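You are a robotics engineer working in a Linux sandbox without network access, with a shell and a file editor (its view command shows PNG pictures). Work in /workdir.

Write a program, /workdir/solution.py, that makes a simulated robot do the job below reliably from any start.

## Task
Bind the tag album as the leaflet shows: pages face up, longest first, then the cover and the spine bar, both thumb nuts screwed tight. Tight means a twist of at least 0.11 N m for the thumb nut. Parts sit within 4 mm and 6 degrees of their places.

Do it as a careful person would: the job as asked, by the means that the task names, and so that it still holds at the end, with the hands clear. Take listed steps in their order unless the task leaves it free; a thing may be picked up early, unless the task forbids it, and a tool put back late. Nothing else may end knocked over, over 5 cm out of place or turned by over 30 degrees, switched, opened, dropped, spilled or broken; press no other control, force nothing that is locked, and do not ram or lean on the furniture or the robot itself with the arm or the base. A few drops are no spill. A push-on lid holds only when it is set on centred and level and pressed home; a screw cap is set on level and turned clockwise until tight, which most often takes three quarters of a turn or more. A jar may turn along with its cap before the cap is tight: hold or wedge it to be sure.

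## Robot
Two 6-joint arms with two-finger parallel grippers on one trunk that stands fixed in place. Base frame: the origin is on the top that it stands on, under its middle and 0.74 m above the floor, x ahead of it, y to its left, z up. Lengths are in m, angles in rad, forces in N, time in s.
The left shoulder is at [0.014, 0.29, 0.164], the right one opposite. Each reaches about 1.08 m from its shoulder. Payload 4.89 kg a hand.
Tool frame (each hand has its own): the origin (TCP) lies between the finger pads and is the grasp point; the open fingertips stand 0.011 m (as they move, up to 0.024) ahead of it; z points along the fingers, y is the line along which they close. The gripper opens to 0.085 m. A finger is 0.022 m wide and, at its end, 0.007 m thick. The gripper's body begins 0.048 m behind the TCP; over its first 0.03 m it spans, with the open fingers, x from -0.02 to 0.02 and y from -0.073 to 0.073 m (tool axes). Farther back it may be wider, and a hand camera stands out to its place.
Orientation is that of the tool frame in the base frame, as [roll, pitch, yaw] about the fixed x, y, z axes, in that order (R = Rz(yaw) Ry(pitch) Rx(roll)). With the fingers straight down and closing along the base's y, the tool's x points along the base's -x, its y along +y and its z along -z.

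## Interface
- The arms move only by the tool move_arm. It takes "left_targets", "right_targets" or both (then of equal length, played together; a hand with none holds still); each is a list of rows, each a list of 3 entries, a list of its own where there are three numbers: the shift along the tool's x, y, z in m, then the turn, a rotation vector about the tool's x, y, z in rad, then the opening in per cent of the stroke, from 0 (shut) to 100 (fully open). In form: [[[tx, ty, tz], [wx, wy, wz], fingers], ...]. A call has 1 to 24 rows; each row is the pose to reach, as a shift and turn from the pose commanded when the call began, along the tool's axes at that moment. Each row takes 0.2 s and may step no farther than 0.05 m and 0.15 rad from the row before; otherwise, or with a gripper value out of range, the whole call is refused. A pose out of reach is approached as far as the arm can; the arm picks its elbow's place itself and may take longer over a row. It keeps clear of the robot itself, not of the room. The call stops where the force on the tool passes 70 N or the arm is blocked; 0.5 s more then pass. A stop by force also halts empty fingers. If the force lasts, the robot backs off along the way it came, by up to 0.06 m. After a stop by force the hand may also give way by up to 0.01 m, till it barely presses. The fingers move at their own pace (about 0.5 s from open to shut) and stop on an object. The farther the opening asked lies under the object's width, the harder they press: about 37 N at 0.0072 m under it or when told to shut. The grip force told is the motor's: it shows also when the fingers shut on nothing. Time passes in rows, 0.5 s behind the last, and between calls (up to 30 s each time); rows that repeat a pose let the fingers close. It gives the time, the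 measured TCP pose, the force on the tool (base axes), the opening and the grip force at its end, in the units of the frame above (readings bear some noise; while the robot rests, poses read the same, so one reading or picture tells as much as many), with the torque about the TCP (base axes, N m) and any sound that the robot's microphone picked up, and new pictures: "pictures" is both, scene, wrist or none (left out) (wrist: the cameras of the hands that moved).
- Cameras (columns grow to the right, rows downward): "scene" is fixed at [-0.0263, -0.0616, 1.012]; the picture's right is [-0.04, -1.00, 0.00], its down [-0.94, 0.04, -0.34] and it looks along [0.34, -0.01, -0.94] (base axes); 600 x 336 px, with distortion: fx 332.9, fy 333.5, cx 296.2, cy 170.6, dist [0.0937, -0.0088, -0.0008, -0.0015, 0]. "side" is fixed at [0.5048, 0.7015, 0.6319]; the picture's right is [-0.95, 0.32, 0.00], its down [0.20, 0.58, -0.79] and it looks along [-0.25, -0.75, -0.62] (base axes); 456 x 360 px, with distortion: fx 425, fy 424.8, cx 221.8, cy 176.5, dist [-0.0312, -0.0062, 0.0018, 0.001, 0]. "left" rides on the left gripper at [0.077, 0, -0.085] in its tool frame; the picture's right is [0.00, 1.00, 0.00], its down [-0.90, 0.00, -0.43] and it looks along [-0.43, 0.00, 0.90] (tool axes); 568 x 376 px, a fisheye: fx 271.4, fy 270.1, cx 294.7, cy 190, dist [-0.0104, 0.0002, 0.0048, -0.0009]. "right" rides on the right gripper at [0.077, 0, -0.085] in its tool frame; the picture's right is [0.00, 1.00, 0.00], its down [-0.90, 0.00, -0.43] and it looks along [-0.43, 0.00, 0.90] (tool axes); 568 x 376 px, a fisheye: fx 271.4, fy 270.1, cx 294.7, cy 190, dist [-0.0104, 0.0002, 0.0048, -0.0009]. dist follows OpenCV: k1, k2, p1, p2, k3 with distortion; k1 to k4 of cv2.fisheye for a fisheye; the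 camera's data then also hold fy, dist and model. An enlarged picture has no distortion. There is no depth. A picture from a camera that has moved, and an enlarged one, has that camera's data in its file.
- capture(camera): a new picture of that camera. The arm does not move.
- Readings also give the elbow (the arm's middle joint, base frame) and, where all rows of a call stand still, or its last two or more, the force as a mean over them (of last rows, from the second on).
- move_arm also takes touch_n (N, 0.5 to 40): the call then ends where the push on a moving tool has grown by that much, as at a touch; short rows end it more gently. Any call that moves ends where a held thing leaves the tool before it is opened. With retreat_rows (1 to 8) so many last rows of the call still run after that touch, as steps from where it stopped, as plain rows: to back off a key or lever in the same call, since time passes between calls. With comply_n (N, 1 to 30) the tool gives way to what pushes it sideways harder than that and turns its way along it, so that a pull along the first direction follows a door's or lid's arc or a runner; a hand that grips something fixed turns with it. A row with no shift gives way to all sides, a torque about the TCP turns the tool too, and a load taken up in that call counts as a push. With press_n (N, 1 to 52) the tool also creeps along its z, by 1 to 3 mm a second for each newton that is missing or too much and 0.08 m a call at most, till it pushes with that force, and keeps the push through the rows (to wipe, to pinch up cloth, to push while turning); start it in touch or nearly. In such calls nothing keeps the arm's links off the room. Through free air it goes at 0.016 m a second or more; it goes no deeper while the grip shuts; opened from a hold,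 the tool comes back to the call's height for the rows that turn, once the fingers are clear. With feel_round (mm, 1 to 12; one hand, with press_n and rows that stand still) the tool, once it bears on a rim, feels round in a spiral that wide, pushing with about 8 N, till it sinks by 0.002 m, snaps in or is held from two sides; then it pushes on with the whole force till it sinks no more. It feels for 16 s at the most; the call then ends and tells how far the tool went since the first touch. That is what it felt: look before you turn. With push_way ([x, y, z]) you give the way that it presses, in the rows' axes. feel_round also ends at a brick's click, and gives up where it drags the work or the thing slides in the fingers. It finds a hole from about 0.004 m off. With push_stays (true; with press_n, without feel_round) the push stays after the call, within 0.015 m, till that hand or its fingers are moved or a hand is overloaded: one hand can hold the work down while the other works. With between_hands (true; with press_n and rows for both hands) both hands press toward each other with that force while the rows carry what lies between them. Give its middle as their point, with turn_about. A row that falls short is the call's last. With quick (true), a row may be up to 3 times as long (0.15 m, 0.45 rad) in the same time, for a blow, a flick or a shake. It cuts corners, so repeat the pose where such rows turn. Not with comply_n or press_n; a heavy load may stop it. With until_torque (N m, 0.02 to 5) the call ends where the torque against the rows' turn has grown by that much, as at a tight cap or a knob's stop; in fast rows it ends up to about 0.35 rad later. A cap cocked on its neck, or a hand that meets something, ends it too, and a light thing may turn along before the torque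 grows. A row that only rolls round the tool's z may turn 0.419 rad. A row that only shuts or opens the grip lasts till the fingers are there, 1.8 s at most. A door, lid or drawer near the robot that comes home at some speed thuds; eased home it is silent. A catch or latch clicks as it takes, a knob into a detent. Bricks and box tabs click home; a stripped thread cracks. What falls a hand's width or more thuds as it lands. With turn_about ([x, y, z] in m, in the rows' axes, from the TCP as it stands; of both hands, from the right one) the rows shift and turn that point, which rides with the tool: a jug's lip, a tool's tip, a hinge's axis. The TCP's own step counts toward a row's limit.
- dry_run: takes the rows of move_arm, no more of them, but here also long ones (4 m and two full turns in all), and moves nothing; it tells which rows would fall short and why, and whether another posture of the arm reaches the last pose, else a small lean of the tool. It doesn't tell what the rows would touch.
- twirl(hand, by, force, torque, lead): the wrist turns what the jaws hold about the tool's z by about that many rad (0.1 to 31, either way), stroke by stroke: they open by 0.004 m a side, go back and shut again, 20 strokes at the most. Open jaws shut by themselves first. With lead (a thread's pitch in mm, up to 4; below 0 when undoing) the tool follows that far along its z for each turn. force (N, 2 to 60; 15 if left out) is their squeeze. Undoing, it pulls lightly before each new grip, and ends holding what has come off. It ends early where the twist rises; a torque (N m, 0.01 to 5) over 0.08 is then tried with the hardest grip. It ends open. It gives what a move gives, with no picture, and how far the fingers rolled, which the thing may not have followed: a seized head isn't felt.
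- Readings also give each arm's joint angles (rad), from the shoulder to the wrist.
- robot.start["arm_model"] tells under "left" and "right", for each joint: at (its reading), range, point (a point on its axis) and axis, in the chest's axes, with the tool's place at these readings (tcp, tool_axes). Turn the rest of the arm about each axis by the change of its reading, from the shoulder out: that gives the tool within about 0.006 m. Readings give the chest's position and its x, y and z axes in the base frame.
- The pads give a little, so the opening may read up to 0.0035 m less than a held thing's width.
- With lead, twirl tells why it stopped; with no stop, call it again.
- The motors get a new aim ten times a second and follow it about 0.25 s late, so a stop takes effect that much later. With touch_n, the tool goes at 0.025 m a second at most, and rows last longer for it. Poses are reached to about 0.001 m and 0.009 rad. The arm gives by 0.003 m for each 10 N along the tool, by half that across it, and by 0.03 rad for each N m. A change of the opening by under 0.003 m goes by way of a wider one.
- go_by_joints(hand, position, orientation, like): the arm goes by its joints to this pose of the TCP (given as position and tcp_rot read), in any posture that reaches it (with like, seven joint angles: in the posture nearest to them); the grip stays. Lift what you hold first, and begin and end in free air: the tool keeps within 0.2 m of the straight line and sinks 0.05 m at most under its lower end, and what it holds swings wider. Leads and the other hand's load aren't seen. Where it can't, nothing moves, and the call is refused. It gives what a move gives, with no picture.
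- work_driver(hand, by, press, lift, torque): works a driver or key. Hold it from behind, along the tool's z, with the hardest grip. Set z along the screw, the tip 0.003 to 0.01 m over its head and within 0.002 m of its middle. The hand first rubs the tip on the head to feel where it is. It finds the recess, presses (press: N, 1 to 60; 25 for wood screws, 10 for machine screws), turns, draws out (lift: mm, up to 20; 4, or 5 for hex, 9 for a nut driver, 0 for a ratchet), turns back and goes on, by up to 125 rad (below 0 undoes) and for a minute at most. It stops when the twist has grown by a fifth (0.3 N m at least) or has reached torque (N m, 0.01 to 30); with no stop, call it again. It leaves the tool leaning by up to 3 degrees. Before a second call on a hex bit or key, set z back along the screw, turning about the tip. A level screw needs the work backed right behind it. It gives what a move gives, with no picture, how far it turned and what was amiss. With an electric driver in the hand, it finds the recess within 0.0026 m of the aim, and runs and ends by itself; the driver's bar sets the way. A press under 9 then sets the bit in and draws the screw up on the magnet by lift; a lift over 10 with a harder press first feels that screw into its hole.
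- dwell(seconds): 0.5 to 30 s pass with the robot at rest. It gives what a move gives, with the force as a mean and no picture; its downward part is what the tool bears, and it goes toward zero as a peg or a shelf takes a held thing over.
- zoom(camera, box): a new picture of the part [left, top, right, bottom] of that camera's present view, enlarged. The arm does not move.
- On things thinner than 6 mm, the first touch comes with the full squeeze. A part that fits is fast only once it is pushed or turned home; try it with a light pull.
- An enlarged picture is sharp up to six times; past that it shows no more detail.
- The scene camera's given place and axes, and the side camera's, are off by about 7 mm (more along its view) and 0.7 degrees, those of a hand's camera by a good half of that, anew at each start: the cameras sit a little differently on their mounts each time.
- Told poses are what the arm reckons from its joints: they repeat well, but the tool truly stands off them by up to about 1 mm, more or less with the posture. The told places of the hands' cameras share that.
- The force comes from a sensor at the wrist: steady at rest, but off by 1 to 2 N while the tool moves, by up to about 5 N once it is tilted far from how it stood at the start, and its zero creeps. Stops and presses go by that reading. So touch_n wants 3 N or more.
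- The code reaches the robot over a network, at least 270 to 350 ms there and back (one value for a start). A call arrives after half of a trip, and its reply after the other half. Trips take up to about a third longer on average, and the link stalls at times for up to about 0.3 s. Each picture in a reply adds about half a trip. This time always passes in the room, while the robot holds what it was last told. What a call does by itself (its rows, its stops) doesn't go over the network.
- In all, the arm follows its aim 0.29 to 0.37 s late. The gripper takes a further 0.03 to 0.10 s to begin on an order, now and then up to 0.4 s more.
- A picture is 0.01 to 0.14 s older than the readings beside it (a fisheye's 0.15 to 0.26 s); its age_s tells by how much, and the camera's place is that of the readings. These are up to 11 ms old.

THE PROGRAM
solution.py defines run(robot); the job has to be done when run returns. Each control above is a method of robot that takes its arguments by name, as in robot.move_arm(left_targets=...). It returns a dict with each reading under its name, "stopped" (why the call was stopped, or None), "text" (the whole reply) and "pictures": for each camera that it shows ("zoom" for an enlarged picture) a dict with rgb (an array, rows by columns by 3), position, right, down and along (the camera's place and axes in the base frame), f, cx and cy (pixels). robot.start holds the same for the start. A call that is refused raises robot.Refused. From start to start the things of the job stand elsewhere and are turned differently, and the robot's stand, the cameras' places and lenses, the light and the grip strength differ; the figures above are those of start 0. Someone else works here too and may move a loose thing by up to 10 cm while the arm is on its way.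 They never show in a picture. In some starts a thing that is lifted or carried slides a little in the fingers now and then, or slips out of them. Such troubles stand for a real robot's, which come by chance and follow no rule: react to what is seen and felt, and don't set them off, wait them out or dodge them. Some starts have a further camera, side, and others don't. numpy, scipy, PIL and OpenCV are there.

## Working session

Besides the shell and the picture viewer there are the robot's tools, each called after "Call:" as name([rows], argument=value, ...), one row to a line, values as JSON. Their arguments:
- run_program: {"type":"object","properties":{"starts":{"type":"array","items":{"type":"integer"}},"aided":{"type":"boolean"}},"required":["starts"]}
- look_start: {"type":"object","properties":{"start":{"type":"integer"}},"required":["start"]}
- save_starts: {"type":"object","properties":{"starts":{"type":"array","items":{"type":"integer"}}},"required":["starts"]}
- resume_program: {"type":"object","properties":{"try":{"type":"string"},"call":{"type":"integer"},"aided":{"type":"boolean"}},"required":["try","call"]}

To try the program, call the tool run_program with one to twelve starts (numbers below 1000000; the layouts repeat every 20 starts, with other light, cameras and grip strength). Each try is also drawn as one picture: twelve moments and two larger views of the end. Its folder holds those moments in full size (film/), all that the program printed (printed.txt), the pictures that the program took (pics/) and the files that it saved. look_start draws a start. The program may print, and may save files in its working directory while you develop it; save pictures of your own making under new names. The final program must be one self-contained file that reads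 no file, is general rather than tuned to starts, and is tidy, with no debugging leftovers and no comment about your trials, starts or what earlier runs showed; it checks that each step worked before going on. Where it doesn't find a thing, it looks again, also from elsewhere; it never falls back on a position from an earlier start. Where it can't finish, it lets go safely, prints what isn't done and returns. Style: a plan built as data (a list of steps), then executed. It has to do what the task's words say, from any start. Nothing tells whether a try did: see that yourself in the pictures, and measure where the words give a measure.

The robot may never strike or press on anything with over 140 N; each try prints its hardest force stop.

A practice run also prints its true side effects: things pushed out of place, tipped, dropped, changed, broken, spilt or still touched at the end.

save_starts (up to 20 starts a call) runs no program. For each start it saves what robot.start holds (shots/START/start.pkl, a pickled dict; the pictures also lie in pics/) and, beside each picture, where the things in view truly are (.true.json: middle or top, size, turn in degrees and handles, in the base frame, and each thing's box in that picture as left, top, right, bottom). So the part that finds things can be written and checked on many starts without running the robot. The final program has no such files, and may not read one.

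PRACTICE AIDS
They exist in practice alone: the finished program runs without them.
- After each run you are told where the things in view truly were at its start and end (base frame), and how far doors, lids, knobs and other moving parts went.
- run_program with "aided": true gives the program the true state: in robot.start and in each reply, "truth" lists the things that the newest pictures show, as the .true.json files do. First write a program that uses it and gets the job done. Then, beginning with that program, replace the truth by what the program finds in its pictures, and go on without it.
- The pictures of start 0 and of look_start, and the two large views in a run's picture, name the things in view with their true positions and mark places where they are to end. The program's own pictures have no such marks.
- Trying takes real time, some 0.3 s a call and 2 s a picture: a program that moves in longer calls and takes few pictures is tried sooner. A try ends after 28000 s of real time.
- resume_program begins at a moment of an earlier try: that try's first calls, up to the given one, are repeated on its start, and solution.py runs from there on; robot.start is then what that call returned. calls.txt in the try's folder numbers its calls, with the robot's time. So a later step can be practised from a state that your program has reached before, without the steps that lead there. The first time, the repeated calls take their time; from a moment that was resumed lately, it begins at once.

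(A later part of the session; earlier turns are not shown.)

```bash
cd /workdir && cat dev/p3_hand.py dev/p4_bench.py
```

```text
# ---------------------------------------------------------------- the arms

STROKE = 0.085
SHOULDER_HEIGHT, UPPER_ARM, FOREARM = 0.164, 0.425, 0.392
WRIST_ASIDE, WRIST_AHEAD = 0.133, 0.100     # from the forearm's end to the wrist
HAND_LENGTH = 0.242                         # from the wrist to the TCP
ROLL_MARGIN = 0.3                           # kept off the ends of the last joint's range
ELBOW_ROOM = 0.045                          # an elbow that stands out farther beside its base may meet a wall
EASY_REACH = (0.39, 0.84)                   # the distances from its base at which an arm works freely
TRANSIT = 0.095                             # a TCP height at which fingers and load clear the album


class Trouble(Exception):
    """A step did not work out."""


class Hand:
    """One arm with its gripper and camera. `aim` follows the pose that is commanded."""

    def __init__(self, robot, name, readings):
        self.robot, self.name, self.readings = robot, name, readings
        self.side = 1 if name == "left" else -1
        self.base = np.array(robot.start["arm_model"][name]["point"][0][:2])
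        self.aim = self.pose
        self.opening = min(self.width, STROKE)
        self.holding = 0.0            # the width of what it holds
        self.misses = []              # places that it could not get to
        self.camera_error = ORIGIN
        self.lens = None
        self.back_height = None       # as this arm reckons it

    # readings

    def reading(self, key):
        return np.array(self.readings[f"{self.name}_{key}"], float)

    @property
    def pose(self):
        return Pose(self.reading("position"), Rotation.from_euler("xyz", self.reading("tcp_rot")).as_matrix())

    @property
    def width(self):
        return float(self.reading("width"))

    def call(self, control, **arguments):
        try:
            reply = getattr(self.robot, control)(**arguments)
        except self.robot.Refused as refusal:
            raise Trouble(f"{control} was refused: {refusal}") from None
        self.readings.update(reply)
        return reply

    # posture

    def wrist(self, pose):
        return pose.backed_off(HAND_LENGTH).p - np.r_[self.base, SHOULDER_HEIGHT]

    def plane(self, pose):
        """The heading of the upper arm and the forearm."""
        wrist = self.wrist(pose)
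        return heading_of(wrist) + self.side * np.arcsin(min(1, WRIST_ASIDE / np.linalg.norm(wrist[:2])))

    def roll(self, pose):
        """The tool's heading against the arm's, counted within the last joint's range."""
        return (heading_of(swing(pose.R[:, 2], -UP) @ pose.R[:, 0]) - self.plane(pose)) % (2 * np.pi)

    def has_room(self, pose):
        """Whether the elbow keeps in beside the arm's base, and the forearm's end well over the bench."""
        ahead, wrist = way(self.plane(pose)), self.wrist(pose)
        pitch = np.arctan2(pose.R[:, 2] @ ahead, -pose.R[2, 2])
        out, up = wrist @ ahead - WRIST_AHEAD * np.cos(pitch), wrist[2] - WRIST_AHEAD * np.sin(pitch)
        span = np.hypot(out, up)
        bend = np.arccos(np.clip((UPPER_ARM ** 2 + span ** 2 - FOREARM ** 2) / (2 * UPPER_ARM * span), -1, 1))
        elbow_out = self.side * ahead[1] * UPPER_ARM * np.cos(np.arctan2(up, out) + bend)
        return elbow_out < ELBOW_ROOM and SHOULDER_HEIGHT + up > 0.11

    def suits(self, pose):
        return ROLL_MARGIN < self.roll(pose) < 2 * np.pi - ROLL_MARGIN and self.has_room(pose)

    def strain(self, point):
        """Zero where the arm works freely; it grows with the distance from there and with each miss."""
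        radius = np.linalg.norm(point[:2] - self.base)
        misses = sum(np.linalg.norm((point - miss)[:2]) < 0.05 for miss in self.misses)
        return max(EASY_REACH[0] - radius, radius - EASY_REACH[1], 0) + misses

    # paths

    def arc(self, start, end, step):
        """Poses round the arm's base from start to end, rolling the way that the wrist can."""
        ends = []
        for pose in (start, end):
            out = pose.p[:2] - self.base
            ends.append(np.r_[np.linalg.norm(out), heading_of(out), pose.p[2], self.plane(pose) + self.roll(pose),
                              rotvec(swing(-UP, pose.R[:, 2]))])
        span = ends[1] - ends[0]
        length = np.linalg.norm([span[0], span[1] * max(ends[0][0], ends[1][0]), span[2]])
        count = int(max(length / step, (abs(span[3]) + np.linalg.norm(span[4:])) / 0.14)) + 1
        poses = []
        for share in np.linspace(0, 1, count + 1)[1:]:
            radius, bearing, z, heading, *lean = ends[0] + share * span
            poses.append(Pose(np.r_[self.base, z] + radius * way(bearing), turn(lean) @ fingers_down(heading)))
        return poses

    def route(self, end):
        """The way to a pose: a point straight up, an arc, and the pose, straight down from its end."""
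        near = np.linalg.norm((end.p - self.aim.p)[:2]) < 0.02 and np.linalg.norm(rotvec(self.aim.R.T @ end.R)) < 0.2
        start, over = (pose if near else pose.at_height(max(pose.p[2], TRANSIT)) for pose in (self.aim, end))
        return [start, *self.arc(start, over, 0.03 if self.holding else 0.04), end]

    def rows(self, poses):
        """The rows for these poses; a turn that passes a half turn is counted on."""
        back, spin, rows = self.aim.inverse(), np.zeros(3), []
        for pose in (back @ pose for pose in poses):
            short = rotvec(pose.R)
            long = short * (1 - 2 * np.pi / (np.linalg.norm(short) + 1e-12))
            spin = long if np.linalg.norm(long - spin) < np.linalg.norm(short - spin) else short
            rows.append([pose.p.tolist(), spin.tolist(), float(np.clip(100 * self.opening / STROKE, 0, 100))])
        return rows

    def reaches(self, path):
        """Whether the arm can follow these poses."""
        if not self.suits(path[-1]) or not all(map(self.has_room, path[1:])):
            return False
        samples = [path[0], *path[-3:0:-(len(path) // 20 + 1)][::-1], *path[-2:]]
        return "fall short" not in self.robot.dry_run(**{f"{self.name}_targets": self.rows(samples)})["text"]

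    # motion

    def play(self, poses, **options):
        """Runs through the poses and tells why the arm stopped early, if it did."""
        for first in range(0, len(poses), 24):
            batch = poses[first:first + 24]
            went = np.linalg.norm(batch[-1].p - self.aim.p) > 2 * MM
            targets = {f"{self.name}_targets": self.rows(batch)}
            stopped = self.call("move_arm", **targets, pictures="none", **options)["stopped"]
            off = batch[-1].inverse() @ self.pose
            if stopped or np.linalg.norm(off.p) > 2.5 * MM:
                self.aim = self.pose
            else:
                self.aim = batch[-1].nudged(0.25 * went * np.r_[off.p, rotvec(off.R)])
            if self.width < self.holding - 2.5 * MM:
                self.holding = 0.0
                raise Trouble("the part slipped out of the fingers")
            if stopped:
                return stopped
        return None

    def line(self, end, step=0.03, rest=0, **options):
        poses = between(self.aim, end, step)
        return self.play(poses + poses[-1:] * rest, **options)

    def arrived(self, end, stopped):
        if stopped or np.linalg.norm(self.pose.p - end.p) > 4 * MM:
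            self.misses.append(end.p)
            raise Trouble(f"the {self.name} hand did not get to {end.p.round(3)}: {stopped or 'out of reach'}")

    def move(self, end, **options):
        self.arrived(end, self.line(end, **options))

    def rise(self, z=TRANSIT):
        if self.pose.p[2] < z - 2 * MM:
            self.move(self.aim.at_height(z))

    def travel(self, end):
        """Goes up, over and down to a pose, and comes to rest there."""
        start, *arc, _ = self.route(end)
        if start.p[2] > self.aim.p[2] + 2 * MM:
            self.move(start)
            _, *arc, _ = self.route(end)
        self.arrived(arc[-1], self.play(arc + arc[-1:]))
        if arc[-1].p[2] > end.p[2] + MM:
            self.move(end, rest=1)

    def set_fingers(self, opening):
        self.opening = opening
        self.play([self.aim] * 3)

    def stand_by(self):
        """Goes to a place over its own side of the bench."""
        self.travel(Pose(np.array([0.40, 0.2 * self.side, 0.3]), fingers_down(np.pi)))

    def park(self):
        """Goes up so high that the other arm can work beneath it."""
        self.stand_by()
        self.travel(Pose(np.array([0.45, 0.2 * self.side, 0.55]), fingers_down(np.pi)))

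    def twirl(self, angle, torque, pitch):
        """Screws in what stands between the fingers, until the twist rises to that torque at the latest."""
        self.call("twirl", hand=self.name, by=angle, force=15, torque=torque, lead=pitch / MM)
        self.aim, self.opening = self.pose, self.width

    def wrench(self, enough):
        """Turns what stands between the fingers clockwise with the hardest grip; gives the twist that it bore.

        The twist swings as the flats of a nut pass the pads, and a single high reading counts for less.
        """
        opening = self.opening
        self.play(self.arc(self.aim, Pose(self.aim.p, fingers_down(self.plane(self.aim) + 2.0)), 0.03))
        zero = np.mean([self.call("dwell", seconds=0.5)[f"{self.name}_torque"][2] for _ in range(3)])
        self.set_fingers(0)
        highest = borne = 0.0
        for _ in range(12):
            self.play([self.aim.nudged([0, 0, 0, 0, 0, 0.12])])
            twist = self.reading("torque")[2] - zero
            highest, borne = max(highest, twist), max(borne, min(highest, twist), twist - 0.04)
            if borne > enough:
                break
        self.set_fingers(opening)
        return borne

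    # camera

    def look(self, points, margin):
        """An enlarged picture of these points and of a margin round them."""
        if not self.lens:
            whole = View(self.call("capture", camera=self.name)["pictures"][self.name], ORIGIN, self.pose, self.width)
            self.lens = whole, self.pose.inverse() @ whole.told
        whole, mount = self.lens
        corners = np.array([[x, y, 0] for x in (-margin, margin) for y in (-margin, margin)])
        region = (np.reshape(points, (-1, 1, 3)) + corners).reshape(-1, 3)
        pixels = whole.project(region, self.pose @ mount @ self.camera_error)
        size = np.array(whole.rgb.shape[1::-1])
        low = np.clip(pixels.min(axis=0), 0, size - 40)
        high = np.clip(pixels.max(axis=0), low + 40, size)
        reply = self.call("zoom", camera=self.name, box=[int(v) for v in np.r_[low, high]])
        return View(reply["pictures"]["zoom"], self.camera_error, self.pose, self.width)


# ---------------------------------------------------------------- looking, gripping and carrying

SWEEPS = [[(0.32, y, 0.20) for y in (-0.20, -0.03, 0.14, 0.31)],      # where the TCP stands for a search
          [(0.28, y, 0.23) for y in (0.36, 0.22, 0.08, -0.06)] + [(0.40, y, 0.22) for y in (0.05, -0.12, -0.30)]]
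MID_BENCH = np.array([0.36, 0.03, 0.02])
GLANCES = (0, 0.4, -0.4, 0.8, -0.8)     # how the hand is turned for another look at a thing
LEAST_LEAN, MOST_LEAN = -0.43, 0.70     # beyond these the camera or the wrist comes too near the bench
CARRY_FLOOR = 0.032                     # a load passes over the loose parts at this height
PLAY = 0.010                            # by how much the open fingers stand wider than a part

# The foot of the robot's mast, and the near rim of the board in the axes of the back.
MAST = np.concatenate([[[x, y, 0.1] for x in np.linspace(-0.1, 0.08, 23) for y in np.linspace(-0.032, 0.032, 9)],
                       circle(0.055, 0.045, sides=48), circle(0.025, 0.14), circle(0.02, 0.2)])
BOARD_RIM = np.array([[x, y, -0.006] for x in np.arange(-0.47, 0.33, 0.005) for y in (0.130, 0.122, 0.114)])


def struck(pose, opening, points):
    """Which points the hand would meet on its way along the fingers to this pose."""
    half = opening / 2
    boxes = [(-0.012, 0.012, half - MM, half + 0.009, tip_depth(opening) - 0.004),      # fingers
             (-0.020, 0.020, half, half + 0.030, -0.015),                               # knuckles
             (-0.040, 0.040, 0, 0.073, -0.045),                                         # body
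             (0.040, 0.110, 0, 0.035, -0.055)]                                          # camera
    x, y, z = pose.inverse().at(points).T
    return np.any([(x > x0) & (x < x1) & (abs(y) >= y0) & (abs(y) < y1) & (z < front)
                   for x0, x1, y0, y1, front in boxes], axis=0)


class Bench:
    """What is known of the things on the bench, and the means to look at them and to move them."""

    def __init__(self, robot):
        readings = dict(robot.start)
        self.hand, self.other = (Hand(robot, name, readings) for name in ("right", "left"))
        self.back = None
        self.plates = []          # in the order in which they are bound
        self.stacked = 0
        self.nuts = []            # loose ones, where they were last seen
        self.capped = set()       # the posts that bear a nut
        self.far_limit = 0.56     # the leaflet and a shelf stand behind the parts
        self.load = self.held = None
        self.doubts = 0           # looks that showed nothing
        self.fumbles = 0          # grips that failed

    # room

    def fixtures(self):
        """Points on what stands tall."""
        slope = [[self.far_limit + z / 2, y, z] for y in np.arange(-0.5, 0.5, 0.02) for z in np.arange(0, 0.2, 0.02)]
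        return np.concatenate([slope, MAST])

    def obstacles(self, but):
        """Points on all that the hand should keep off."""
        points = [self.fixtures()]
        if self.back:
            points += [self.back.at(BOARD_RIM), self.back.at(face_points(LIP - BACK_LENGTH, LIP, 0))]
            points += [self.back.at(circle(NUT_RADIUS if y in self.capped else 0.003, z, y, 12))
                       for y in POSTS for z in np.arange(0, POST_HEIGHT + 0.006, 0.004)]
        points += [plate.supports for plate in self.plates]
        points += [thing.pose.at(thing.bulk) for thing in self.plates + self.nuts if thing is not but]
        return np.concatenate(points)

    def choose(self, options, opening, but=None, skip=0):
        """Of (cost, poses) options, the poses of the cheapest that is clear and in reach, or None."""
        hand, obstacles, fixtures = self.hand, self.obstacles(but), self.fixtures()
        options = [(cost + 10 * struck(poses[-1], opening, obstacles).any(), poses) for cost, poses in options
                   if hand.suits(poses[-1]) and not struck(poses[-1], opening, fixtures).any()]
        ranked = [poses for _, poses in sorted(options, key=lambda option: option[0])][:50]
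        skip %= max(len(ranked), 1)
        for poses in ranked[skip:] + ranked[:skip]:
            path = hand.route(poses[0]) + poses[1:]
            hits = np.array([struck(pose, opening, fixtures) for pose in path])
            if not np.any(hits & ~hits[0]) and hand.reaches(path):
                return poses
        return None

    def out_of_reach(self, point, what):
        self.hand.misses.append(point)
        return Trouble(f"{what} is out of the {self.hand.name} hand's reach")

    def roll_cost(self, pose):
        """Grows with the wrist's roll between this pose and the one over the album."""
        return 0.05 * abs(self.hand.roll(pose) - self.hand.roll(self.over_album()))

    def over_album(self, spin=0.0):
        spot = self.back @ level([0, 0, 0], spin)
        return Pose(spot.at([-0.055, 0, 0]), fingers_down(spot.heading)).at_height(TRANSIT)

    def change_hands(self):
        self.hand.park()
        self.hand, self.other = self.other, self.hand
        self.hand.stand_by()
        if self.hand.back_height:
            self.back = self.back.at_height(self.hand.back_height)
            self.view_album()

    def use_hand_at(self, point, goal=None):
        """Changes hands if the other one is better placed to work there, and then at the goal."""
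        def strain(hand):
            return hand.strain(point) + (0 if goal is None else 0.3 * hand.strain(goal))

        if strain(self.other) < strain(self.hand) - 0.015:
            self.change_hands()

    # looking

    @property
    def glance(self):
        return GLANCES[self.doubts % len(GLANCES)]

    def view_of(self, points, margin, heading, z=TRANSIT):
        """Goes over these points, with the camera as near that heading as may be, and looks."""
        middle = np.mean(points, axis=0)
        options = []
        for aside in (0, 0.05, 0.1):
            for spin in np.arange(-5, 7) * np.pi / 6:
                side = heading + self.glance + spin
                pose = Pose(middle - aside * way(side), fingers_down(side)).at_height(z)
                options.append((abs(spin) + 30 * aside, [pose]))
        poses = self.choose(options, STROKE)
        if not poses:
            raise self.out_of_reach(middle, f"a view of {middle.round(2)}")
        self.hand.opening = STROKE
        self.hand.travel(poses[0])
        return self.hand.look(points, margin)

    def view_round(self, point):
        return self.view_of([point], 0.14, np.pi / 2, z=0.17)

    def sweep(self, stations):
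        """Views that together cover the bench."""
        for x, y, z in stations:
            axes = fingers_down(np.pi / 2)
            poses = self.choose([(shift, [Pose(np.array([x + shift, y, z]), axes)]) for shift in (0, 0.04, 0.08)], STROKE)
            if poses:
                self.hand.opening = STROKE
                self.hand.travel(poses[0])
                yield self.hand.look([[x - 0.29, y - 0.1, 0.01], [x + 0.22, y + 0.16, 0.01]], 0)

    def search(self, point):
        """Ever more views: first round a point, then of the whole bench, then from other places."""
        yield self.view_round(point)
        for stations in SWEEPS:
            yield from self.sweep(stations)

    def view_album(self):
        """Looks at the spine end and follows the posts, for the back has some play in its brackets."""
        self.hand.opening = max(self.hand.opening, 0.065)
        self.hand.travel(self.over_album(self.glance))
        view = self.hand.look(self.back.at([[0, 0, POST_HEIGHT], [-0.085, 0, THICKNESS * self.stacked]]), 0.035)
        self.follow_posts(view)
        return view

    def follow_posts(self, view):
        """Fits the back to the tips of its bare posts; tells whether they show."""
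        bare = [y for y in POSTS if y not in self.capped]
        if not bare:
            return False
        guesses = [self.back @ level([x * MM, y * MM, 0], 0) for x in (-1.5, 0, 1.5) for y in (-1.5, 0, 1.5)]
        slack = (0.005, 0.005, 0.0001, 0.001, 0.001, 0.03 if len(bare) > 1 else 0.001)
        match = best_fit(post_edges(bare, 0.007), [view], guesses, 0.8 * MM, slack, tries=9)
        if match.support > 0.6:
            self.back = level(match.pose.p, match.pose.heading)
        return match.support > 0.6

    def locate_album(self):
        """Makes sure of the album's place; if it has been shifted, finds it by its uppermost sheet."""
        view = self.view_album()
        if self.follow_posts(view):
            return
        top = self.plates[min(self.stacked, len(self.plates) - 1) - 1] if self.stacked else None
        for view in chain([view], self.search(self.back.p)):
            pose = find_plate(top, view, [top.pose]) if top else find_back([view])
            if pose and pose.tilt < 0.1:
                self.back = level(pose.p, pose.heading).at_height(self.back.p[2])
                for index, plate in enumerate(self.plates[:self.stacked]):
                    plate.pose = self.seat(index)
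                self.view_album()
                return

    def seat(self, index):
        return self.back @ level((index + 1) * THICKNESS * UP, 0)

    def close_look(self, plate):
        """The plate's pose as seen from over the place where it should be, or None."""
        if np.linalg.norm((plate.pose.p - self.back.p)[:2]) < 0.005:
            view, seat = self.view_album(), self.seat(self.stacked)
            return find_plate(plate, view, [plate.pose] + [seat.shifted(z * UP) for z in (0, 0.003, 0.006)])
        middle, heading = plate.pose.at(plate.centre), plate.pose.heading
        self.use_hand_at(middle)
        if plate.kind == "bar":
            heading = min(heading, heading + np.pi, key=lambda side: self.roll_cost(Pose(middle, fingers_down(side))))
        return find_plate(plate, self.view_of(plate.pose.at(plate.corners()), 0.025, heading), [plate.pose])

    def locate_plate(self, plate):
        """Measures a plate from close by, after a search if it is not where it was."""
        for _ in range(3):
            expected = plate.pose.at(plate.centre)
            pose = self.close_look(plate)
            if pose and np.linalg.norm((pose.at(plate.centre) - expected)[:2]) < 0.04:
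                plate.pose = pose
                return
            if not pose:
                self.doubts += 1
                pose = next(filter(None, (find_plate(plate, view) for view in self.search(expected))), None)
            if not pose:
                break
            plate.pose = pose
        raise Trouble(f"{plate} is not to be found")

    def loose_spots(self, view):
        """Where the view seems to show nuts that are not on a post."""
        on_posts = [self.back.at([0, y, POST_HEIGHT]) for y in self.capped]
        return [spot for spot in nut_spots(view, on_posts) if spot[0] < self.far_limit + 0.03]

    def note_nuts(self, spots):
        """Lists the places of loose nuts, those that were seen most often first."""
        groups = sorted(clusters(spots, np.array, 0.025), key=len, reverse=True)
        self.nuts = [Nut(level(np.median(group, axis=0), 0)) for group in groups]

    def nut_places(self):
        """Places to look for a nut: where one was seen, round that, and then all over the bench."""
        while self.nuts:
            last = self.nuts.pop(0).pose.p
            yield last
            yield from self.loose_spots(self.view_round(last))
        for stations in SWEEPS:
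            self.note_nuts([spot for view in self.sweep(stations) for spot in self.loose_spots(view)])
            while self.nuts:
                yield self.nuts.pop(0).pose.p

    def locate_nut(self, goal):
        """Finds a loose nut and puts it first in the list; gives the view that shows it."""
        for place in self.nut_places():
            self.use_hand_at(place, goal)
            spots = self.loose_spots(self.view_of([place], 0.06, self.back.heading))
            for spot in sorted(spots, key=lambda spot: np.linalg.norm(spot - place))[:3]:
                view = self.hand.look([spot], 0.018)
                pose = find_nut(view, spot)
                if pose:
                    self.nuts = [Nut(pose)] + [nut for nut in self.nuts if np.linalg.norm(nut.pose.p - pose.p) > 0.02]
                    return view
        self.doubts += 1
        raise Trouble("no loose nut is to be found")

    # handling

    def grip(self, thing, grasp, width):
        """Feels its way down to the grasp, shuts the fingers and checks that they hold that width."""
        hand = self.hand
        self.fumbles += 1
        hand.opening = width + PLAY
        hand.move(grasp.backed_off(0.02), step=0.015)
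        if hand.line(grasp, step=0.004, touch_n=4):
            if (grasp.inverse() @ hand.pose).p[2] < -5.5 * MM:
                raise Trouble("something is in the fingers' way")
            hand.line(hand.aim.backed_off(tip_depth(width) - tip_depth(width + PLAY) + 0.5 * MM))
        hand.set_fingers(width - 0.0065)
        if abs(hand.width - width) > 0.0035:
            raise Trouble("the fingers have not caught the part")
        hand.holding = hand.width
        self.load, self.held, self.fumbles = thing, hand.pose.inverse() @ thing.pose, 0

    def let_go(self):
        hand = self.hand
        self.load.pose = hand.pose @ self.held
        self.load, hand.holding = None, 0.0
        hand.set_fingers(min(hand.width + PLAY, STROKE))

    def carry(self, *stations):
        """Takes the load through these places, low over the bench and higher only near the album."""
        hand = self.hand
        tips = [[x, y * (hand.width / 2 + 0.008), tip_depth(hand.width)] for x in (-0.011, 0.011) for y in (-1, 1)]
        bulk = np.concatenate([self.held.at(self.load.bulk), tips])
        top = self.back.p[2] + POST_HEIGHT + (0.012 if self.capped else 0.005)

        def at_safe_height(pose):
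            points = pose.at(bulk)
            beyond = abs(self.back.inverse().at(points) - BACK_CORNERS.mean(axis=0))[:, :2] - [BACK_LENGTH / 2, WIDTH / 2]
            gap = np.linalg.norm(np.maximum(beyond, 0), axis=1).min()
            return pose.shifted((np.interp(gap, [0.025, 0.065], [top, CARRY_FLOOR]) - points[:, 2].min()) * UP)

        lifted = hand.aim.backed_off(0.015)
        path = [lifted.at_height(max(lifted.p[2], at_safe_height(lifted).p[2]))]
        hand.move(path[0], step=0.015)
        for station in stations:
            path += [at_safe_height(pose) for pose in hand.arc(path[-1], station.at_height(path[-1].p[2]), 0.025)]
        rows = [pose for one, other in zip(path, path[1:]) for pose in between(one, other, 0.03)]
        hand.arrived(path[-1], hand.play(rows + rows[-1:]))

    def set_down(self, options, opening):
        """Carries the load to the best of these tool poses, lowers it there until it touches and lets go."""
        poses = self.choose([(cost, [tool.at_height(TRANSIT), tool]) for cost, tool in options], opening, self.load)
        if not poses:
            raise Trouble("there is no place in reach to put the part down")
        self.carry(poses[-1])
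        self.hand.line(poses[-1].shifted(-0.012 * UP), step=0.004, touch_n=3)
        self.let_go()
        self.hand.move(self.hand.aim.backed_off(0.03))

    def put_plate_back(self):
        """Lays the plate in hand on the ribs that it came from."""
        plate = self.load
        face = self.held @ TURNED_OVER if self.held.R[2, 2] > 0 else self.held
        tools = [plate.home @ spin @ face.inverse() for spin in (ORIGIN, level([2 * plate.centre[0], 0, 0], np.pi))]
        tools = [pose for tool in tools for pose in (tool, Pose(tool.p, fingers_down(tool.heading)))]
        self.set_down([(rank, tool) for rank, tool in enumerate(tools) if tool.tilt > np.pi - 0.45], WIDTH + PLAY)

    def stand_nut_up(self):
        """Sets the nut in hand down where both hands can get at it, as upright as a lean of the hand allows."""
        axis = self.held.R[:, 2]
        lean = np.clip(np.arctan2(axis[0], -axis[2]), LEAST_LEAN, MOST_LEAN)
        options = []
        for plate in self.plates[:-1]:
            spot = plate.home.at(plate.centre - [0, 0, 0.004])
            crowded = any(np.linalg.norm(other.pose.p - spot) < 0.05 for other in self.nuts[1:])
            cost = 5 * crowded + 30 * (self.hand.strain(spot) + self.other.strain(spot)) + abs(spot[0] - MID_BENCH[0]) * 10
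            for heading in plate.home.heading + np.arange(4) * np.pi / 2:
                axes = fingers_down(heading, lean)
                tool = Pose(spot - axes @ self.held.p, axes)
                options.append((cost + np.linalg.norm(spot - self.load.pose.p) + self.roll_cost(tool), tool))
        self.set_down(options, 2 * NUT_RADIUS + PLAY)
```

```bash
cd /workdir && cat dev/p5_job.py
```

```text
# ---------------------------------------------------------------- the job

PAGES = 6
HOVER = 0.004               # a part waits this far over the posts
SEATED = 0.0025             # and is home when it lies no farther over its seat
TIP_OVERHANG = 0.0065       # how far the fingertips reach below a plate
NUT_GRIP = 0.0205           # from the TCP to the middle of a nut in the fingers
NUT_OPENING = 2 * NUT_RADIUS + PLAY
PITCH = 0.001
TIGHT, SNUG = 0.12, 0.16    # the least twist that is accepted, and the one that is aimed at
NUDGES = MM * np.array([[0, 0, 0], [-0.7, 0, 0], [0.8, 0, 0], [0, 0.9, 0], [0, -0.9, 0], [-1.6, 0, 0], [1.6, 0, 0]])
AROUND = [1.3 * MM * way(heading) for heading in np.arange(6) * np.pi / 3] + [np.zeros(3)]
STEEP, TURNING_ROWS = 1.4, 16       # a plate that is turned over is stood on the board at this angle
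RIB_HEIGHT = 0.009


class Job(Bench):
    """The steps of the plan. Each begins by looking at how things are, so that it can be tried again."""

    # getting ready

    def make_room(self):
        for hand in (self.other, self.hand):
            hand.move(Pose(np.array([min(hand.aim.p[0], 0.56), hand.aim.p[1], 0.38]), hand.aim.R))
        self.other.park()
        self.hand.stand_by()

    def calibrate(self, name):
        """Finds how a hand's camera truly sits, by looking at one label from all round."""
        if self.hand.name != name:
            self.change_hands()
        hand = self.hand
        plates = next(filter(None, (labelled_plates(view) for view in self.search(MID_BENCH))), None)
        if not plates:
            raise Trouble("no label is to be found")
        plates.sort(key=lambda plate: 10 * hand.strain(plate.pose.p) + np.linalg.norm(plate.pose.p - MID_BENCH))
        plate = plates[self.doubts % len(plates)]
        label, edges = rectangle(*LABELS[plate.kind], 0.45 * MM), plate.edges[plate.edges[:, 0, 0] < -0.012]
        middle = plate.pose.at(label.mean(axis=0))
        plane = hand.plane(Pose(middle, fingers_down(0)))
        views, poses = [], []
        for roll, height, lean in ((0.9, 0.13, 0), (0.9, 0.075, 0), (0.9, 0.08, 0.4), (2.5, 0.075, 0),
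                                   (4.1, 0.075, 0), (4.1, 0.08, 0.4)):
            station = Pose(middle + height * UP, fingers_down(plane + roll, lean))
            if self.choose([(0, [station])], STROKE):
                hand.travel(station)
                view = hand.look(plate.pose.at(label), 0.03)
                guesses = [pose for pose in rectangle_poses(view, label) if pose.R[:, 0] @ plate.pose.R[:, 0] > 0.9]
                match = best_fit(edges, [view], guesses, 2 * MM, FREE)
                if match.support > 0.7:
                    views.append(view)
                    poses.append(match.pose)
        error, misfit = camera_error(views, poses, label) if len(views) >= 5 else (None, np.inf)
        if misfit > 0.5 * MM:
            self.doubts += 1
            raise Trouble("the views of the label do not agree")
        hand.camera_error = error

    def survey(self):
        """Finds all the parts and sorts the pages by their length."""
        views, seen = [], []
        bar = Plate("bar", 0.0197, lip=0.00985)
        for stations in SWEEPS:
            for view in self.sweep(stations):
                views.append(view)
                seen += labelled_plates(view)
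                bar.pose = bar.pose or find_plate(bar, view)
            plates = []
            for group in clusters(seen, lambda plate: plate.colour, 0.2):
                plates.append(group[-1])
                plates[-1].length = float(np.median([plate.length for plate in group]))
            pages = sorted((plate for plate in plates if plate.kind == "page"), key=lambda page: -page.length)
            covers = [plate for plate in plates if plate.kind == "cover"]
            self.back = find_back(views)
            if len(pages) == PAGES and len(covers) == 1 and bar.pose and self.back:
                break
        else:
            raise Trouble("not all parts are to be found")
        self.plates = pages + covers + [bar]
        for plate in self.plates:
            plate.home = level(plate.pose.p, plate.pose.heading)
        self.far_limit = max(plate.pose.at(plate.corners())[:, 0].max() for plate in self.plates) + 0.04
        spots = [spot for view in views for spot in self.loose_spots(view)]
        self.note_nuts([spot for spot in spots if not any(plate.covers(spot) for plate in self.plates)])

    def measure_back(self):
        view = self.view_of(self.back.at(BACK_CORNERS), 0.015, self.back.heading)
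        close = self.hand.look([self.back.at(POST_HEIGHT * UP)], 0.035)
        match = fit(BACK_EDGES, [view, close], self.back, 2 * MM, FLAT)
        if match.support < 0.5:
            self.doubts += 1
            self.back = find_back(list(self.sweep(SWEEPS[0]))) or self.back
            raise Trouble("the back is not where it seemed to be")
        self.back = level(match.pose.p, match.pose.heading)
        self.hand.back_height = self.back.p[2]
        self.view_album()

    # pages, cover and bar

    def height_on_posts(self, plate):
        """How far over its seat a plate hangs face up on both posts; None if it does not."""
        holes = (self.back.inverse() @ plate.pose).at([[0, y, 0] for y in POSTS])
        gaps = np.abs(holes[:, 0]), np.abs(np.sort(holes[:, 1]) - POSTS)
        right_way = plate.kind == "bar" or plate.pose.R[:, 0] @ self.back.R[:, 0] > 0.8
        below_tips = holes[:, 2].max() - THICKNESS < POST_HEIGHT - MM
        if np.max(gaps) < 2 * MM and plate.pose.tilt < 0.5 and right_way and below_tips:
            return float(holes[:, 2].max() - (self.stacked + 1) * THICKNESS)
        return None

    @staticmethod
    def section(plate, shift=0.0):
        x = plate.centre[0] + shift
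        return plate.pose.at([[x, y, z] for y in (-WIDTH / 2, WIDTH / 2) for z in (0, -THICKNESS)])

    def plate_grasps(self, plate):
        """Ways to take a plate across its width, as (cost, poses)."""
        pitch = np.arcsin(plate.pose.R[2, 0])
        shifts = (0,) if plate.kind == "bar" else (0, 0.015, -0.015, 0.03, -0.03)
        options = []
        for end, share, shift in product((1, -1), (1, 0) if abs(pitch) > 0.1 else (1,), shifts):
            lean = np.clip(share * end * pitch, LEAST_LEAN, MOST_LEAN)
            axes = fingers_down(heading_of(end * plate.pose.R[:, 0]), lean)
            section = self.section(plate, shift) @ axes
            middle = (section.min(axis=0) + section.max(axis=0)) / 2
            middle[2] = section[:, 2].max() + TIP_OVERHANG - tip_depth(np.ptp(section[:, 1]))
            grasp = Pose(axes @ middle, axes)
            backward = end < 0 and plate.kind != "bar"
            cost = 10 * abs(shift) + (1 - share) * abs(pitch) + backward + self.roll_cost(grasp)
            options.append((cost, [grasp.backed_off(0.04), grasp]))
        return options

    def pick_plate(self, plate, options):
        """Grips a plate in the best of these ways, and gives the poses that are to follow."""
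        poses = self.choose(options, WIDTH + PLAY, but=plate, skip=self.fumbles)
        if not poses:
            raise self.out_of_reach(plate.pose.at(plate.centre), plate)
        approach, grasp, *onward = poses
        width = float(np.ptp(self.section(plate) @ grasp.R[:, 1]))
        self.hand.opening = width + PLAY
        self.hand.travel(approach)
        self.grip(plate, grasp, width)
        if plate.kind == "bar" and self.held.R[0, 0] < 0:
            self.held = self.held @ TURNED_ROUND
        return onward

    def route_to_posts(self, plate):
        """A plate that lies past either end of the album is lined up with it before it passes over it."""
        x = (self.back.inverse() @ plate.pose).p[0]
        past_an_end = x - plate.length > 0.02 or x + BACK_LENGTH < -0.02
        places = [[x, 0, 0], [0, 0, 0]] if past_an_end else [[0, 0, 0]]
        return [self.back @ level(place, 0) @ self.held.inverse() for place in places]

    def measure_in_hand(self, plate):
        guess = self.hand.pose @ self.held
        view = self.hand.look(guess.at(plate.corners()), 0.010)
        guesses = [guess.shifted(-z * UP) for z in (0, 0.004)]
        pose = find_plate(plate, view, guesses)
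        if plate.kind == "bar":       # its rounded rim misleads, and its holes are what counts
            match = best_fit(BAR_HOLES, [view], guesses + ([Pose(pose.p, guess.R)] if pose else []), 2 * MM, SHIFTED)
            pose = match.pose if match.support > 0.65 else None
        if not pose:
            raise Trouble(f"{plate} does not show in the fingers")
        self.held = self.hand.pose.inverse() @ pose

    def thread_plate(self, plate):
        """Lowers the plate's holes over the posts and lets it go."""
        hand = self.hand
        for nudge in NUDGES:
            self.measure_in_hand(plate)
            over = self.back @ level(nudge + (POST_HEIGHT + THICKNESS + HOVER) * UP, 0) @ self.held.inverse()
            if over.tilt < np.pi - 0.3:
                raise Trouble(f"{plate} sits askew in the fingers")
            hand.move(over, step=0.005, rest=1)
            drop = POST_HEIGHT + HOVER - self.stacked * THICKNESS - 0.002
            hand.line(over.shifted(-drop * UP), step=0.004, touch_n=5)
            if over.p[2] - hand.pose.p[2] > HOVER + 0.004:
                self.let_go()
                hand.rise()
                return
            hand.move(over, rest=1)
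        raise Trouble(f"{plate} does not go over the posts")

    def turning_path(self, plate, end):
        """The poses that take a plate by one end, swing it past the upright and lay it over on its ribs."""
        along, arm = way(heading_of(end * plate.pose.R[:, 0])), plate.length - 0.013
        start = plate.pose.at(plate.centre) + (plate.length / 2 - arm) * along

        def tool(pivot, lean):
            return Pose(pivot, fingers_down(heading_of(-along), lean)).backed_off(tip_depth(WIDTH) - 0.006)

        finish = plate.home.at(plate.centre) + (plate.length / 2 - 0.023) * along
        raising, laying = [], []
        for share in np.linspace(1, 0, TURNING_ROWS):     # the free end is dragged a little, never pushed
            behind = arm * (1 - np.cos(share * STEEP)) + 0.03 * share ** 3
            height = max(arm * np.sin(share * STEEP) - RIB_HEIGHT - THICKNESS / 2, 0.003)
            laying.append((finish - behind * along + height * UP, share * (np.pi - STEEP - 0.4)))
        for share in np.linspace(0, 1, TURNING_ROWS):
            angle = share * (np.pi - STEEP)
            height = 0.012 + arm * np.sin(min(angle, np.pi / 2))
            raising.append((start + share * (laying[0][0] - start) * [1, 1, 0] + height * UP, angle - 0.4))
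        return [tool(start, -0.4).backed_off(0.04), tool(start, -0.4)] + [tool(*row) for row in raising + laying]

    def turn_over(self, plate):
        """Turns a plate like the page of a book: its free end rests on the board while it pivots in the fingers."""
        hand, obstacles = self.hand, self.obstacles(but=plate)
        paths = [self.turning_path(plate, end) for end in (1, -1)]
        path = self.pick_plate(plate, [(sum(struck(pose, WIDTH + PLAY, obstacles).any() for pose in path), path)
                                       for path in paths])
        raising, laying = path[:TURNING_ROWS], path[TURNING_ROWS:]
        hand.arrived(raising[-1], hand.play(raising + raising[-1:]))
        hand.line(laying[0].shifted(-0.006 * UP), step=0.003, touch_n=3)
        offset = np.clip(hand.pose.p[2] - laying[0].p[2], -0.006, 0.012) * UP
        hand.play([pose.shifted(share * offset) for pose, share in zip(laying, np.linspace(1, 0, TURNING_ROWS))])
        self.let_go()
        hand.rise()
        plate.pose = plate.home

    def bring(self, plate):
        """Takes a plate to the posts, or first to its ribs if it is face down or lies badly in the fingers."""
        off = (plate.home.inverse() @ plate.pose).at(plate.centre) - plate.centre
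        in_line = abs(plate.pose.R[:, 0] @ plate.home.R[:, 0]) > 0.98
        if plate.pose.tilt > np.pi - 0.1 and in_line and np.linalg.norm(off) < 0.015:
            self.turn_over(plate)
            return
        self.pick_plate(plate, self.plate_grasps(plate))
        if self.held.tilt < np.pi - 0.2:
            self.put_plate_back()
        else:
            self.carry(*self.route_to_posts(plate))
            self.thread_plate(plate)

    def settle(self, plate, alone):
        """Frees a plate that hangs on the posts: squares it up with the pile, or grips it alone and shakes it down."""
        hand, x = self.hand, max(plate.centre[0], -0.016)
        tips = plate.pose.at([x, 0, -THICKNESS]) if alone else self.seat(self.stacked).at([x, 0, -2 * THICKNESS])
        grasp = Pose(tips + tip_depth(WIDTH) * UP, fingers_down(self.back.heading))
        hand.opening = WIDTH + PLAY
        hand.travel(grasp.at_height(TRANSIT))
        hand.line(grasp, step=0.004, touch_n=4)
        hand.set_fingers(WIDTH - 0.0065)
        if alone:
            hand.play([hand.aim.shifted(nudge) for nudge in AROUND], press_n=3)
        hand.set_fingers(WIDTH + PLAY)
        hand.rise()

    def feel_top(self, x):
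        """The height at which the fingertips meet the album at this place on its middle line."""
        hand = self.hand
        hand.opening = 0.006
        press = Pose(self.seat(self.stacked).at([x, 0, tip_depth(0)]), fingers_down(self.back.heading))
        hand.travel(press.at_height(TRANSIT))
        hand.line(press.shifted(-2 * THICKNESS * UP), step=0.003, touch_n=5)
        height = hand.pose.p[2]
        hand.rise()
        return height

    def seated(self, plate, height):
        """The bar is too small to show a gap beneath it, so its step over the cover is felt."""
        if plate.kind == "bar":
            return abs(self.feel_top(0) - self.feel_top(-0.025) - THICKNESS) < 1.3 * MM
        return height < SEATED

    def stack(self, index):
        plate = self.plates[index]
        for round_number in range(8):
            self.locate_plate(plate)
            height = self.height_on_posts(plate)
            if height is None:
                self.bring(plate)
            elif self.seated(plate, height):
                self.stacked = index + 1
                return
            else:
                self.settle(plate, alone=round_number % 3 == 2)
        raise Trouble(f"{plate} does not come to lie on its seat")

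    # nuts

    def nut_on(self, post):
        """The pose of a nut that sits on this post, as seen from where the hand is, or None."""
        view = self.hand.look([self.back.at([0, post, POST_HEIGHT + 0.002])], 0.02)
        guesses = [self.back @ level([0, post, z], 0) for z in np.arange(0.039, 0.046, 0.002)]
        pose = fit_nut([view], guesses, 1.5 * MM)
        return pose if pose and pose.tilt < 0.2 and np.linalg.norm((pose.p - guesses[0].p)[:2]) < 0.003 else None

    def check_post(self, post):
        """The pose of the nut on a post, or None; a nut that should be there is looked for from several sides."""
        for _ in range(3 if post in self.capped else 1):
            self.view_album()
            nut = self.nut_on(post)
            if nut:
                self.capped.add(post)
                return nut
            self.doubts += post in self.capped
        self.capped.discard(post)
        return None

    def nut_grasps(self, nut):
        """Ways to take a nut across its sides, the cheaper the more upright it can then be set down."""
        upright = nut.pose.tilt < 0.1
        axis = UP if upright else nut.pose.R[:, 2]
        ground = nut.pose.at(nut.bulk)[:, 2].min()
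        options = []
        for heading in (self.back.heading if upright else heading_of(axis)) + np.arange(24) * np.pi / 12:
            matching = np.clip(-np.arctan2(axis @ way(heading), axis[2]), LEAST_LEAN, MOST_LEAN)
            leans = {round(lean, 2) for lean in (matching, LEAST_LEAN, 0, 0.35, MOST_LEAN)}
            for lean, shift in product(leans, (0, 0.005, -0.005) if upright else (0,)):
                axes = fingers_down(heading, lean)
                if abs(axes[:, 1] @ axis) > 0.15:
                    continue
                grasp = Pose(nut.pose.p, axes) @ level([shift, 0, -NUT_GRIP], 0)
                lowest = grasp.at([[x, 0, tip_depth(2 * NUT_RADIUS)] for x in (-0.011, 0.011)])[:, 2].min()
                grasp = grasp.shifted(max(ground + 0.0015 - lowest, 0) * UP)
                askew = np.arctan2(axes[:, 0] @ axis, -axes[:, 2] @ axis)
                left_over = abs(askew - np.clip(askew, LEAST_LEAN, MOST_LEAN))
                cost = 3 * left_over + (abs(askew) > 0.1) + 0.5 * abs(lean) + 60 * abs(shift) + self.roll_cost(grasp)
                options.append((cost, [grasp.backed_off(0.04), grasp]))
        return options

    def pick_nut(self, goal):
        """Finds a nut, checks its pose from the hand's way in as well, and grips it."""
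        views = [self.locate_nut(goal)]
        hand, nut = self.hand, self.nuts[0]
        for _ in range(3):
            poses = self.choose(self.nut_grasps(nut), NUT_OPENING, but=nut, skip=2 * self.fumbles)
            if not poses:
                raise self.out_of_reach(nut.pose.p, "the nut")
            hand.opening = 0.04
            hand.travel(poses[0])
            views = [views[-1], hand.look([nut.pose.p], 0.018)]
            before, pose = nut.pose, fit_nut(views, [nut.pose], 2 * MM)
            if pose and pose.R[:, 2] @ before.R[:, 2] > 0.99:
                nut.pose = pose
                hand.set_fingers(NUT_OPENING)
                self.grip(nut, poses[-1].shifted(pose.p - before.p), 2 * NUT_RADIUS)
                return
            pose = pose or find_nut(views[-1], before.p)
            if not pose:
                self.doubts += 1
                raise Trouble("the nut is no longer where it was")
            nut.pose = pose
        raise Trouble("the views of the nut do not agree")

    def thread_nut(self, post):
        """Measures the nut in the fingers, lowers it until the post's tip is in its hole and lets it go."""
        hand, tip = self.hand, self.back.at([0, post, POST_HEIGHT])
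        mouth, axes = np.array([0, 0, -NUT_HEIGHT / 2]), fingers_down(self.back.heading)
        over = Pose(tip + HOVER * UP - axes @ self.held.at(mouth), axes)
        if not self.choose([(0, [over])], NUT_OPENING, but=self.load):
            raise self.out_of_reach(tip, "the post")
        self.carry(over)
        guess = hand.pose @ self.held
        view = hand.look([guess.p], 0.016)
        pose = fit_nut([view], [guess.shifted(z * MM * UP) for z in (0, -3, -6)], 2 * MM) or find_nut(view, guess.p)
        if not pose:
            raise Trouble("the nut does not show in the fingers")
        self.held = hand.pose.inverse() @ pose
        if pose.tilt > 0.25:
            raise Trouble("the nut sits askew in the fingers")
        axes = swing(pose.R[:, 2], UP) @ hand.pose.R if pose.tilt > 0.05 else hand.aim.R
        over = Pose(tip + HOVER * UP - axes @ self.held.at(mouth), axes)
        hand.move(over, step=0.005, rest=1)
        hand.line(over.shifted(-(HOVER + 0.007) * UP), step=0.002, touch_n=4)
        if over.p[2] - hand.pose.p[2] < HOVER + 1.5 * MM:
            self.feel_for_hole(over.at_height(hand.pose.p[2]))
        self.let_go()
        hand.rise(TRANSIT + 0.005)

    def feel_for_hole(self, first):
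        """Tries places round the first touch until the nut sinks. It is barely lifted, as it may have caught."""
        hand = self.hand
        for nudge in AROUND:
            raised = first.shifted(nudge + 1.2 * MM * UP)
            hand.play([hand.aim.at_height(raised.p[2]), raised])
            hand.line(raised.shifted(-0.006 * UP), step=0.002, touch_n=4)
            if hand.pose.p[2] < first.p[2] - 1.5 * MM:
                return

    def set_nut_on(self, post):
        """Sets a loose nut on a post, unless one is there."""
        for _ in range(6):
            if self.check_post(post):
                return
            self.pick_nut(self.back.at([0, post, 0]))
            if self.held.tilt < np.pi - 0.15:
                self.stand_nut_up()
            else:
                self.thread_nut(post)
                self.capped.add(post)
                if self.check_post(post):
                    self.nuts.pop(0)
                    return
        raise Trouble("the nut does not come to sit on its post")

    def fasten(self, post):
        """Puts a nut on a post, spins it down on the bar and turns it tight."""
        self.set_nut_on(post)
        self.use_hand_at(self.back.at([0, post, 0]))
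        hand, seat = self.hand, self.seat(self.stacked - 1).p[2] + NUT_HEIGHT / 2
        for _ in range(8):
            nut = self.nut_on(post) or self.check_post(post)
            if not nut:
                raise Trouble("the nut is not on its post")
            hand.opening = NUT_OPENING
            grasp = Pose(nut.p + NUT_GRIP * UP, fingers_down(self.back.heading))
            if hand.pose.p[2] > grasp.p[2] + 0.01:
                hand.travel(grasp.at_height(TRANSIT + 0.005))
                hand.arrived(grasp, hand.line(grasp, step=0.004, touch_n=5))
            else:
                hand.play(hand.arc(hand.aim, grasp, 0.005))
            if nut.p[2] < seat + 1.5 * MM and hand.wrench(SNUG) > TIGHT:
                hand.rise(TRANSIT + 0.005)
                return
            hand.twirl(min(2 * np.pi * max(nut.p[2] - seat, 0) / PITCH + 8, 22), SNUG - 0.01, PITCH)
        raise Trouble("the nut does not get tight")

    # the end, and after trouble

    def withdraw(self):
        self.hand.stand_by()

    def free_hand(self):
        """Puts down what the hand holds, notes where a lost part fell, and goes up."""
        hand = self.hand
        try:
            if hand.holding and isinstance(self.load, Nut):
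                self.stand_nut_up()
            elif hand.holding:
                self.put_plate_back()
        except Trouble as trouble:
            print(f"the part could not be put back: {trouble}")
            if hand.holding:
                hand.line(hand.aim.at_height(0.015), step=0.004, touch_n=3)
        if self.load:
            lost = self.load
            self.let_go()
            lost.pose = lost.pose.at_height(min(lost.pose.p[2], 0.02))
        elif hand.pose.p[2] < TRANSIT - 2 * MM:
            hand.set_fingers(min(hand.width + PLAY, STROKE))
            hand.line(hand.aim.backed_off(0.03))
        if hand.pose.p[2] < TRANSIT - 2 * MM:
            hand.line(hand.aim.at_height(TRANSIT))

    def recover(self):
        self.free_hand()
        if self.hand.back_height:
            self.locate_album()


ATTEMPTS = 10
PLAN = [
    ("make room for one hand to work", Job.make_room, ()),
    ("calibrate the right hand's camera", Job.calibrate, ("right",)),
    ("find the parts", Job.survey, ()),
    ("measure the back with the right hand", Job.measure_back, ()),
    ("calibrate the left hand's camera", Job.calibrate, ("left",)),
    ("measure the back with the left hand", Job.measure_back, ()),
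    *[(f"put page {index + 1} on the posts", Job.stack, (index,)) for index in range(PAGES)],
    ("put the cover on", Job.stack, (PAGES,)),
    ("put the spine bar on", Job.stack, (PAGES + 1,)),
    ("screw the first nut tight", Job.fasten, (POSTS[0],)),
    ("screw the second nut tight", Job.fasten, (POSTS[1],)),
    ("check the first nut again", Job.fasten, (POSTS[0],)),
    ("take the hand away", Job.withdraw, ()),
]


def carry_out(job, title, step, arguments):
    """Tries one step until it works; tells whether it did."""
    job.doubts = job.fumbles = 0
    for attempt in range(ATTEMPTS):
        try:
            if attempt:
                job.recover()
            step(job, *arguments)
            print(f"done: {title}")
            return True
        except Trouble as trouble:
            print(f"trouble ({title}): {trouble}")
    return False


def run(robot):
    job = Job(robot)
    for number, (title, step, arguments) in enumerate(PLAN):
        if not carry_out(job, title, step, arguments):
            print("NOT DONE: " + "; ".join(title for title, _, _ in PLAN[number:]))
            if carry_out(job, "let go", Job.free_hand, ()):
                carry_out(job, *PLAN[-1])
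            return
```

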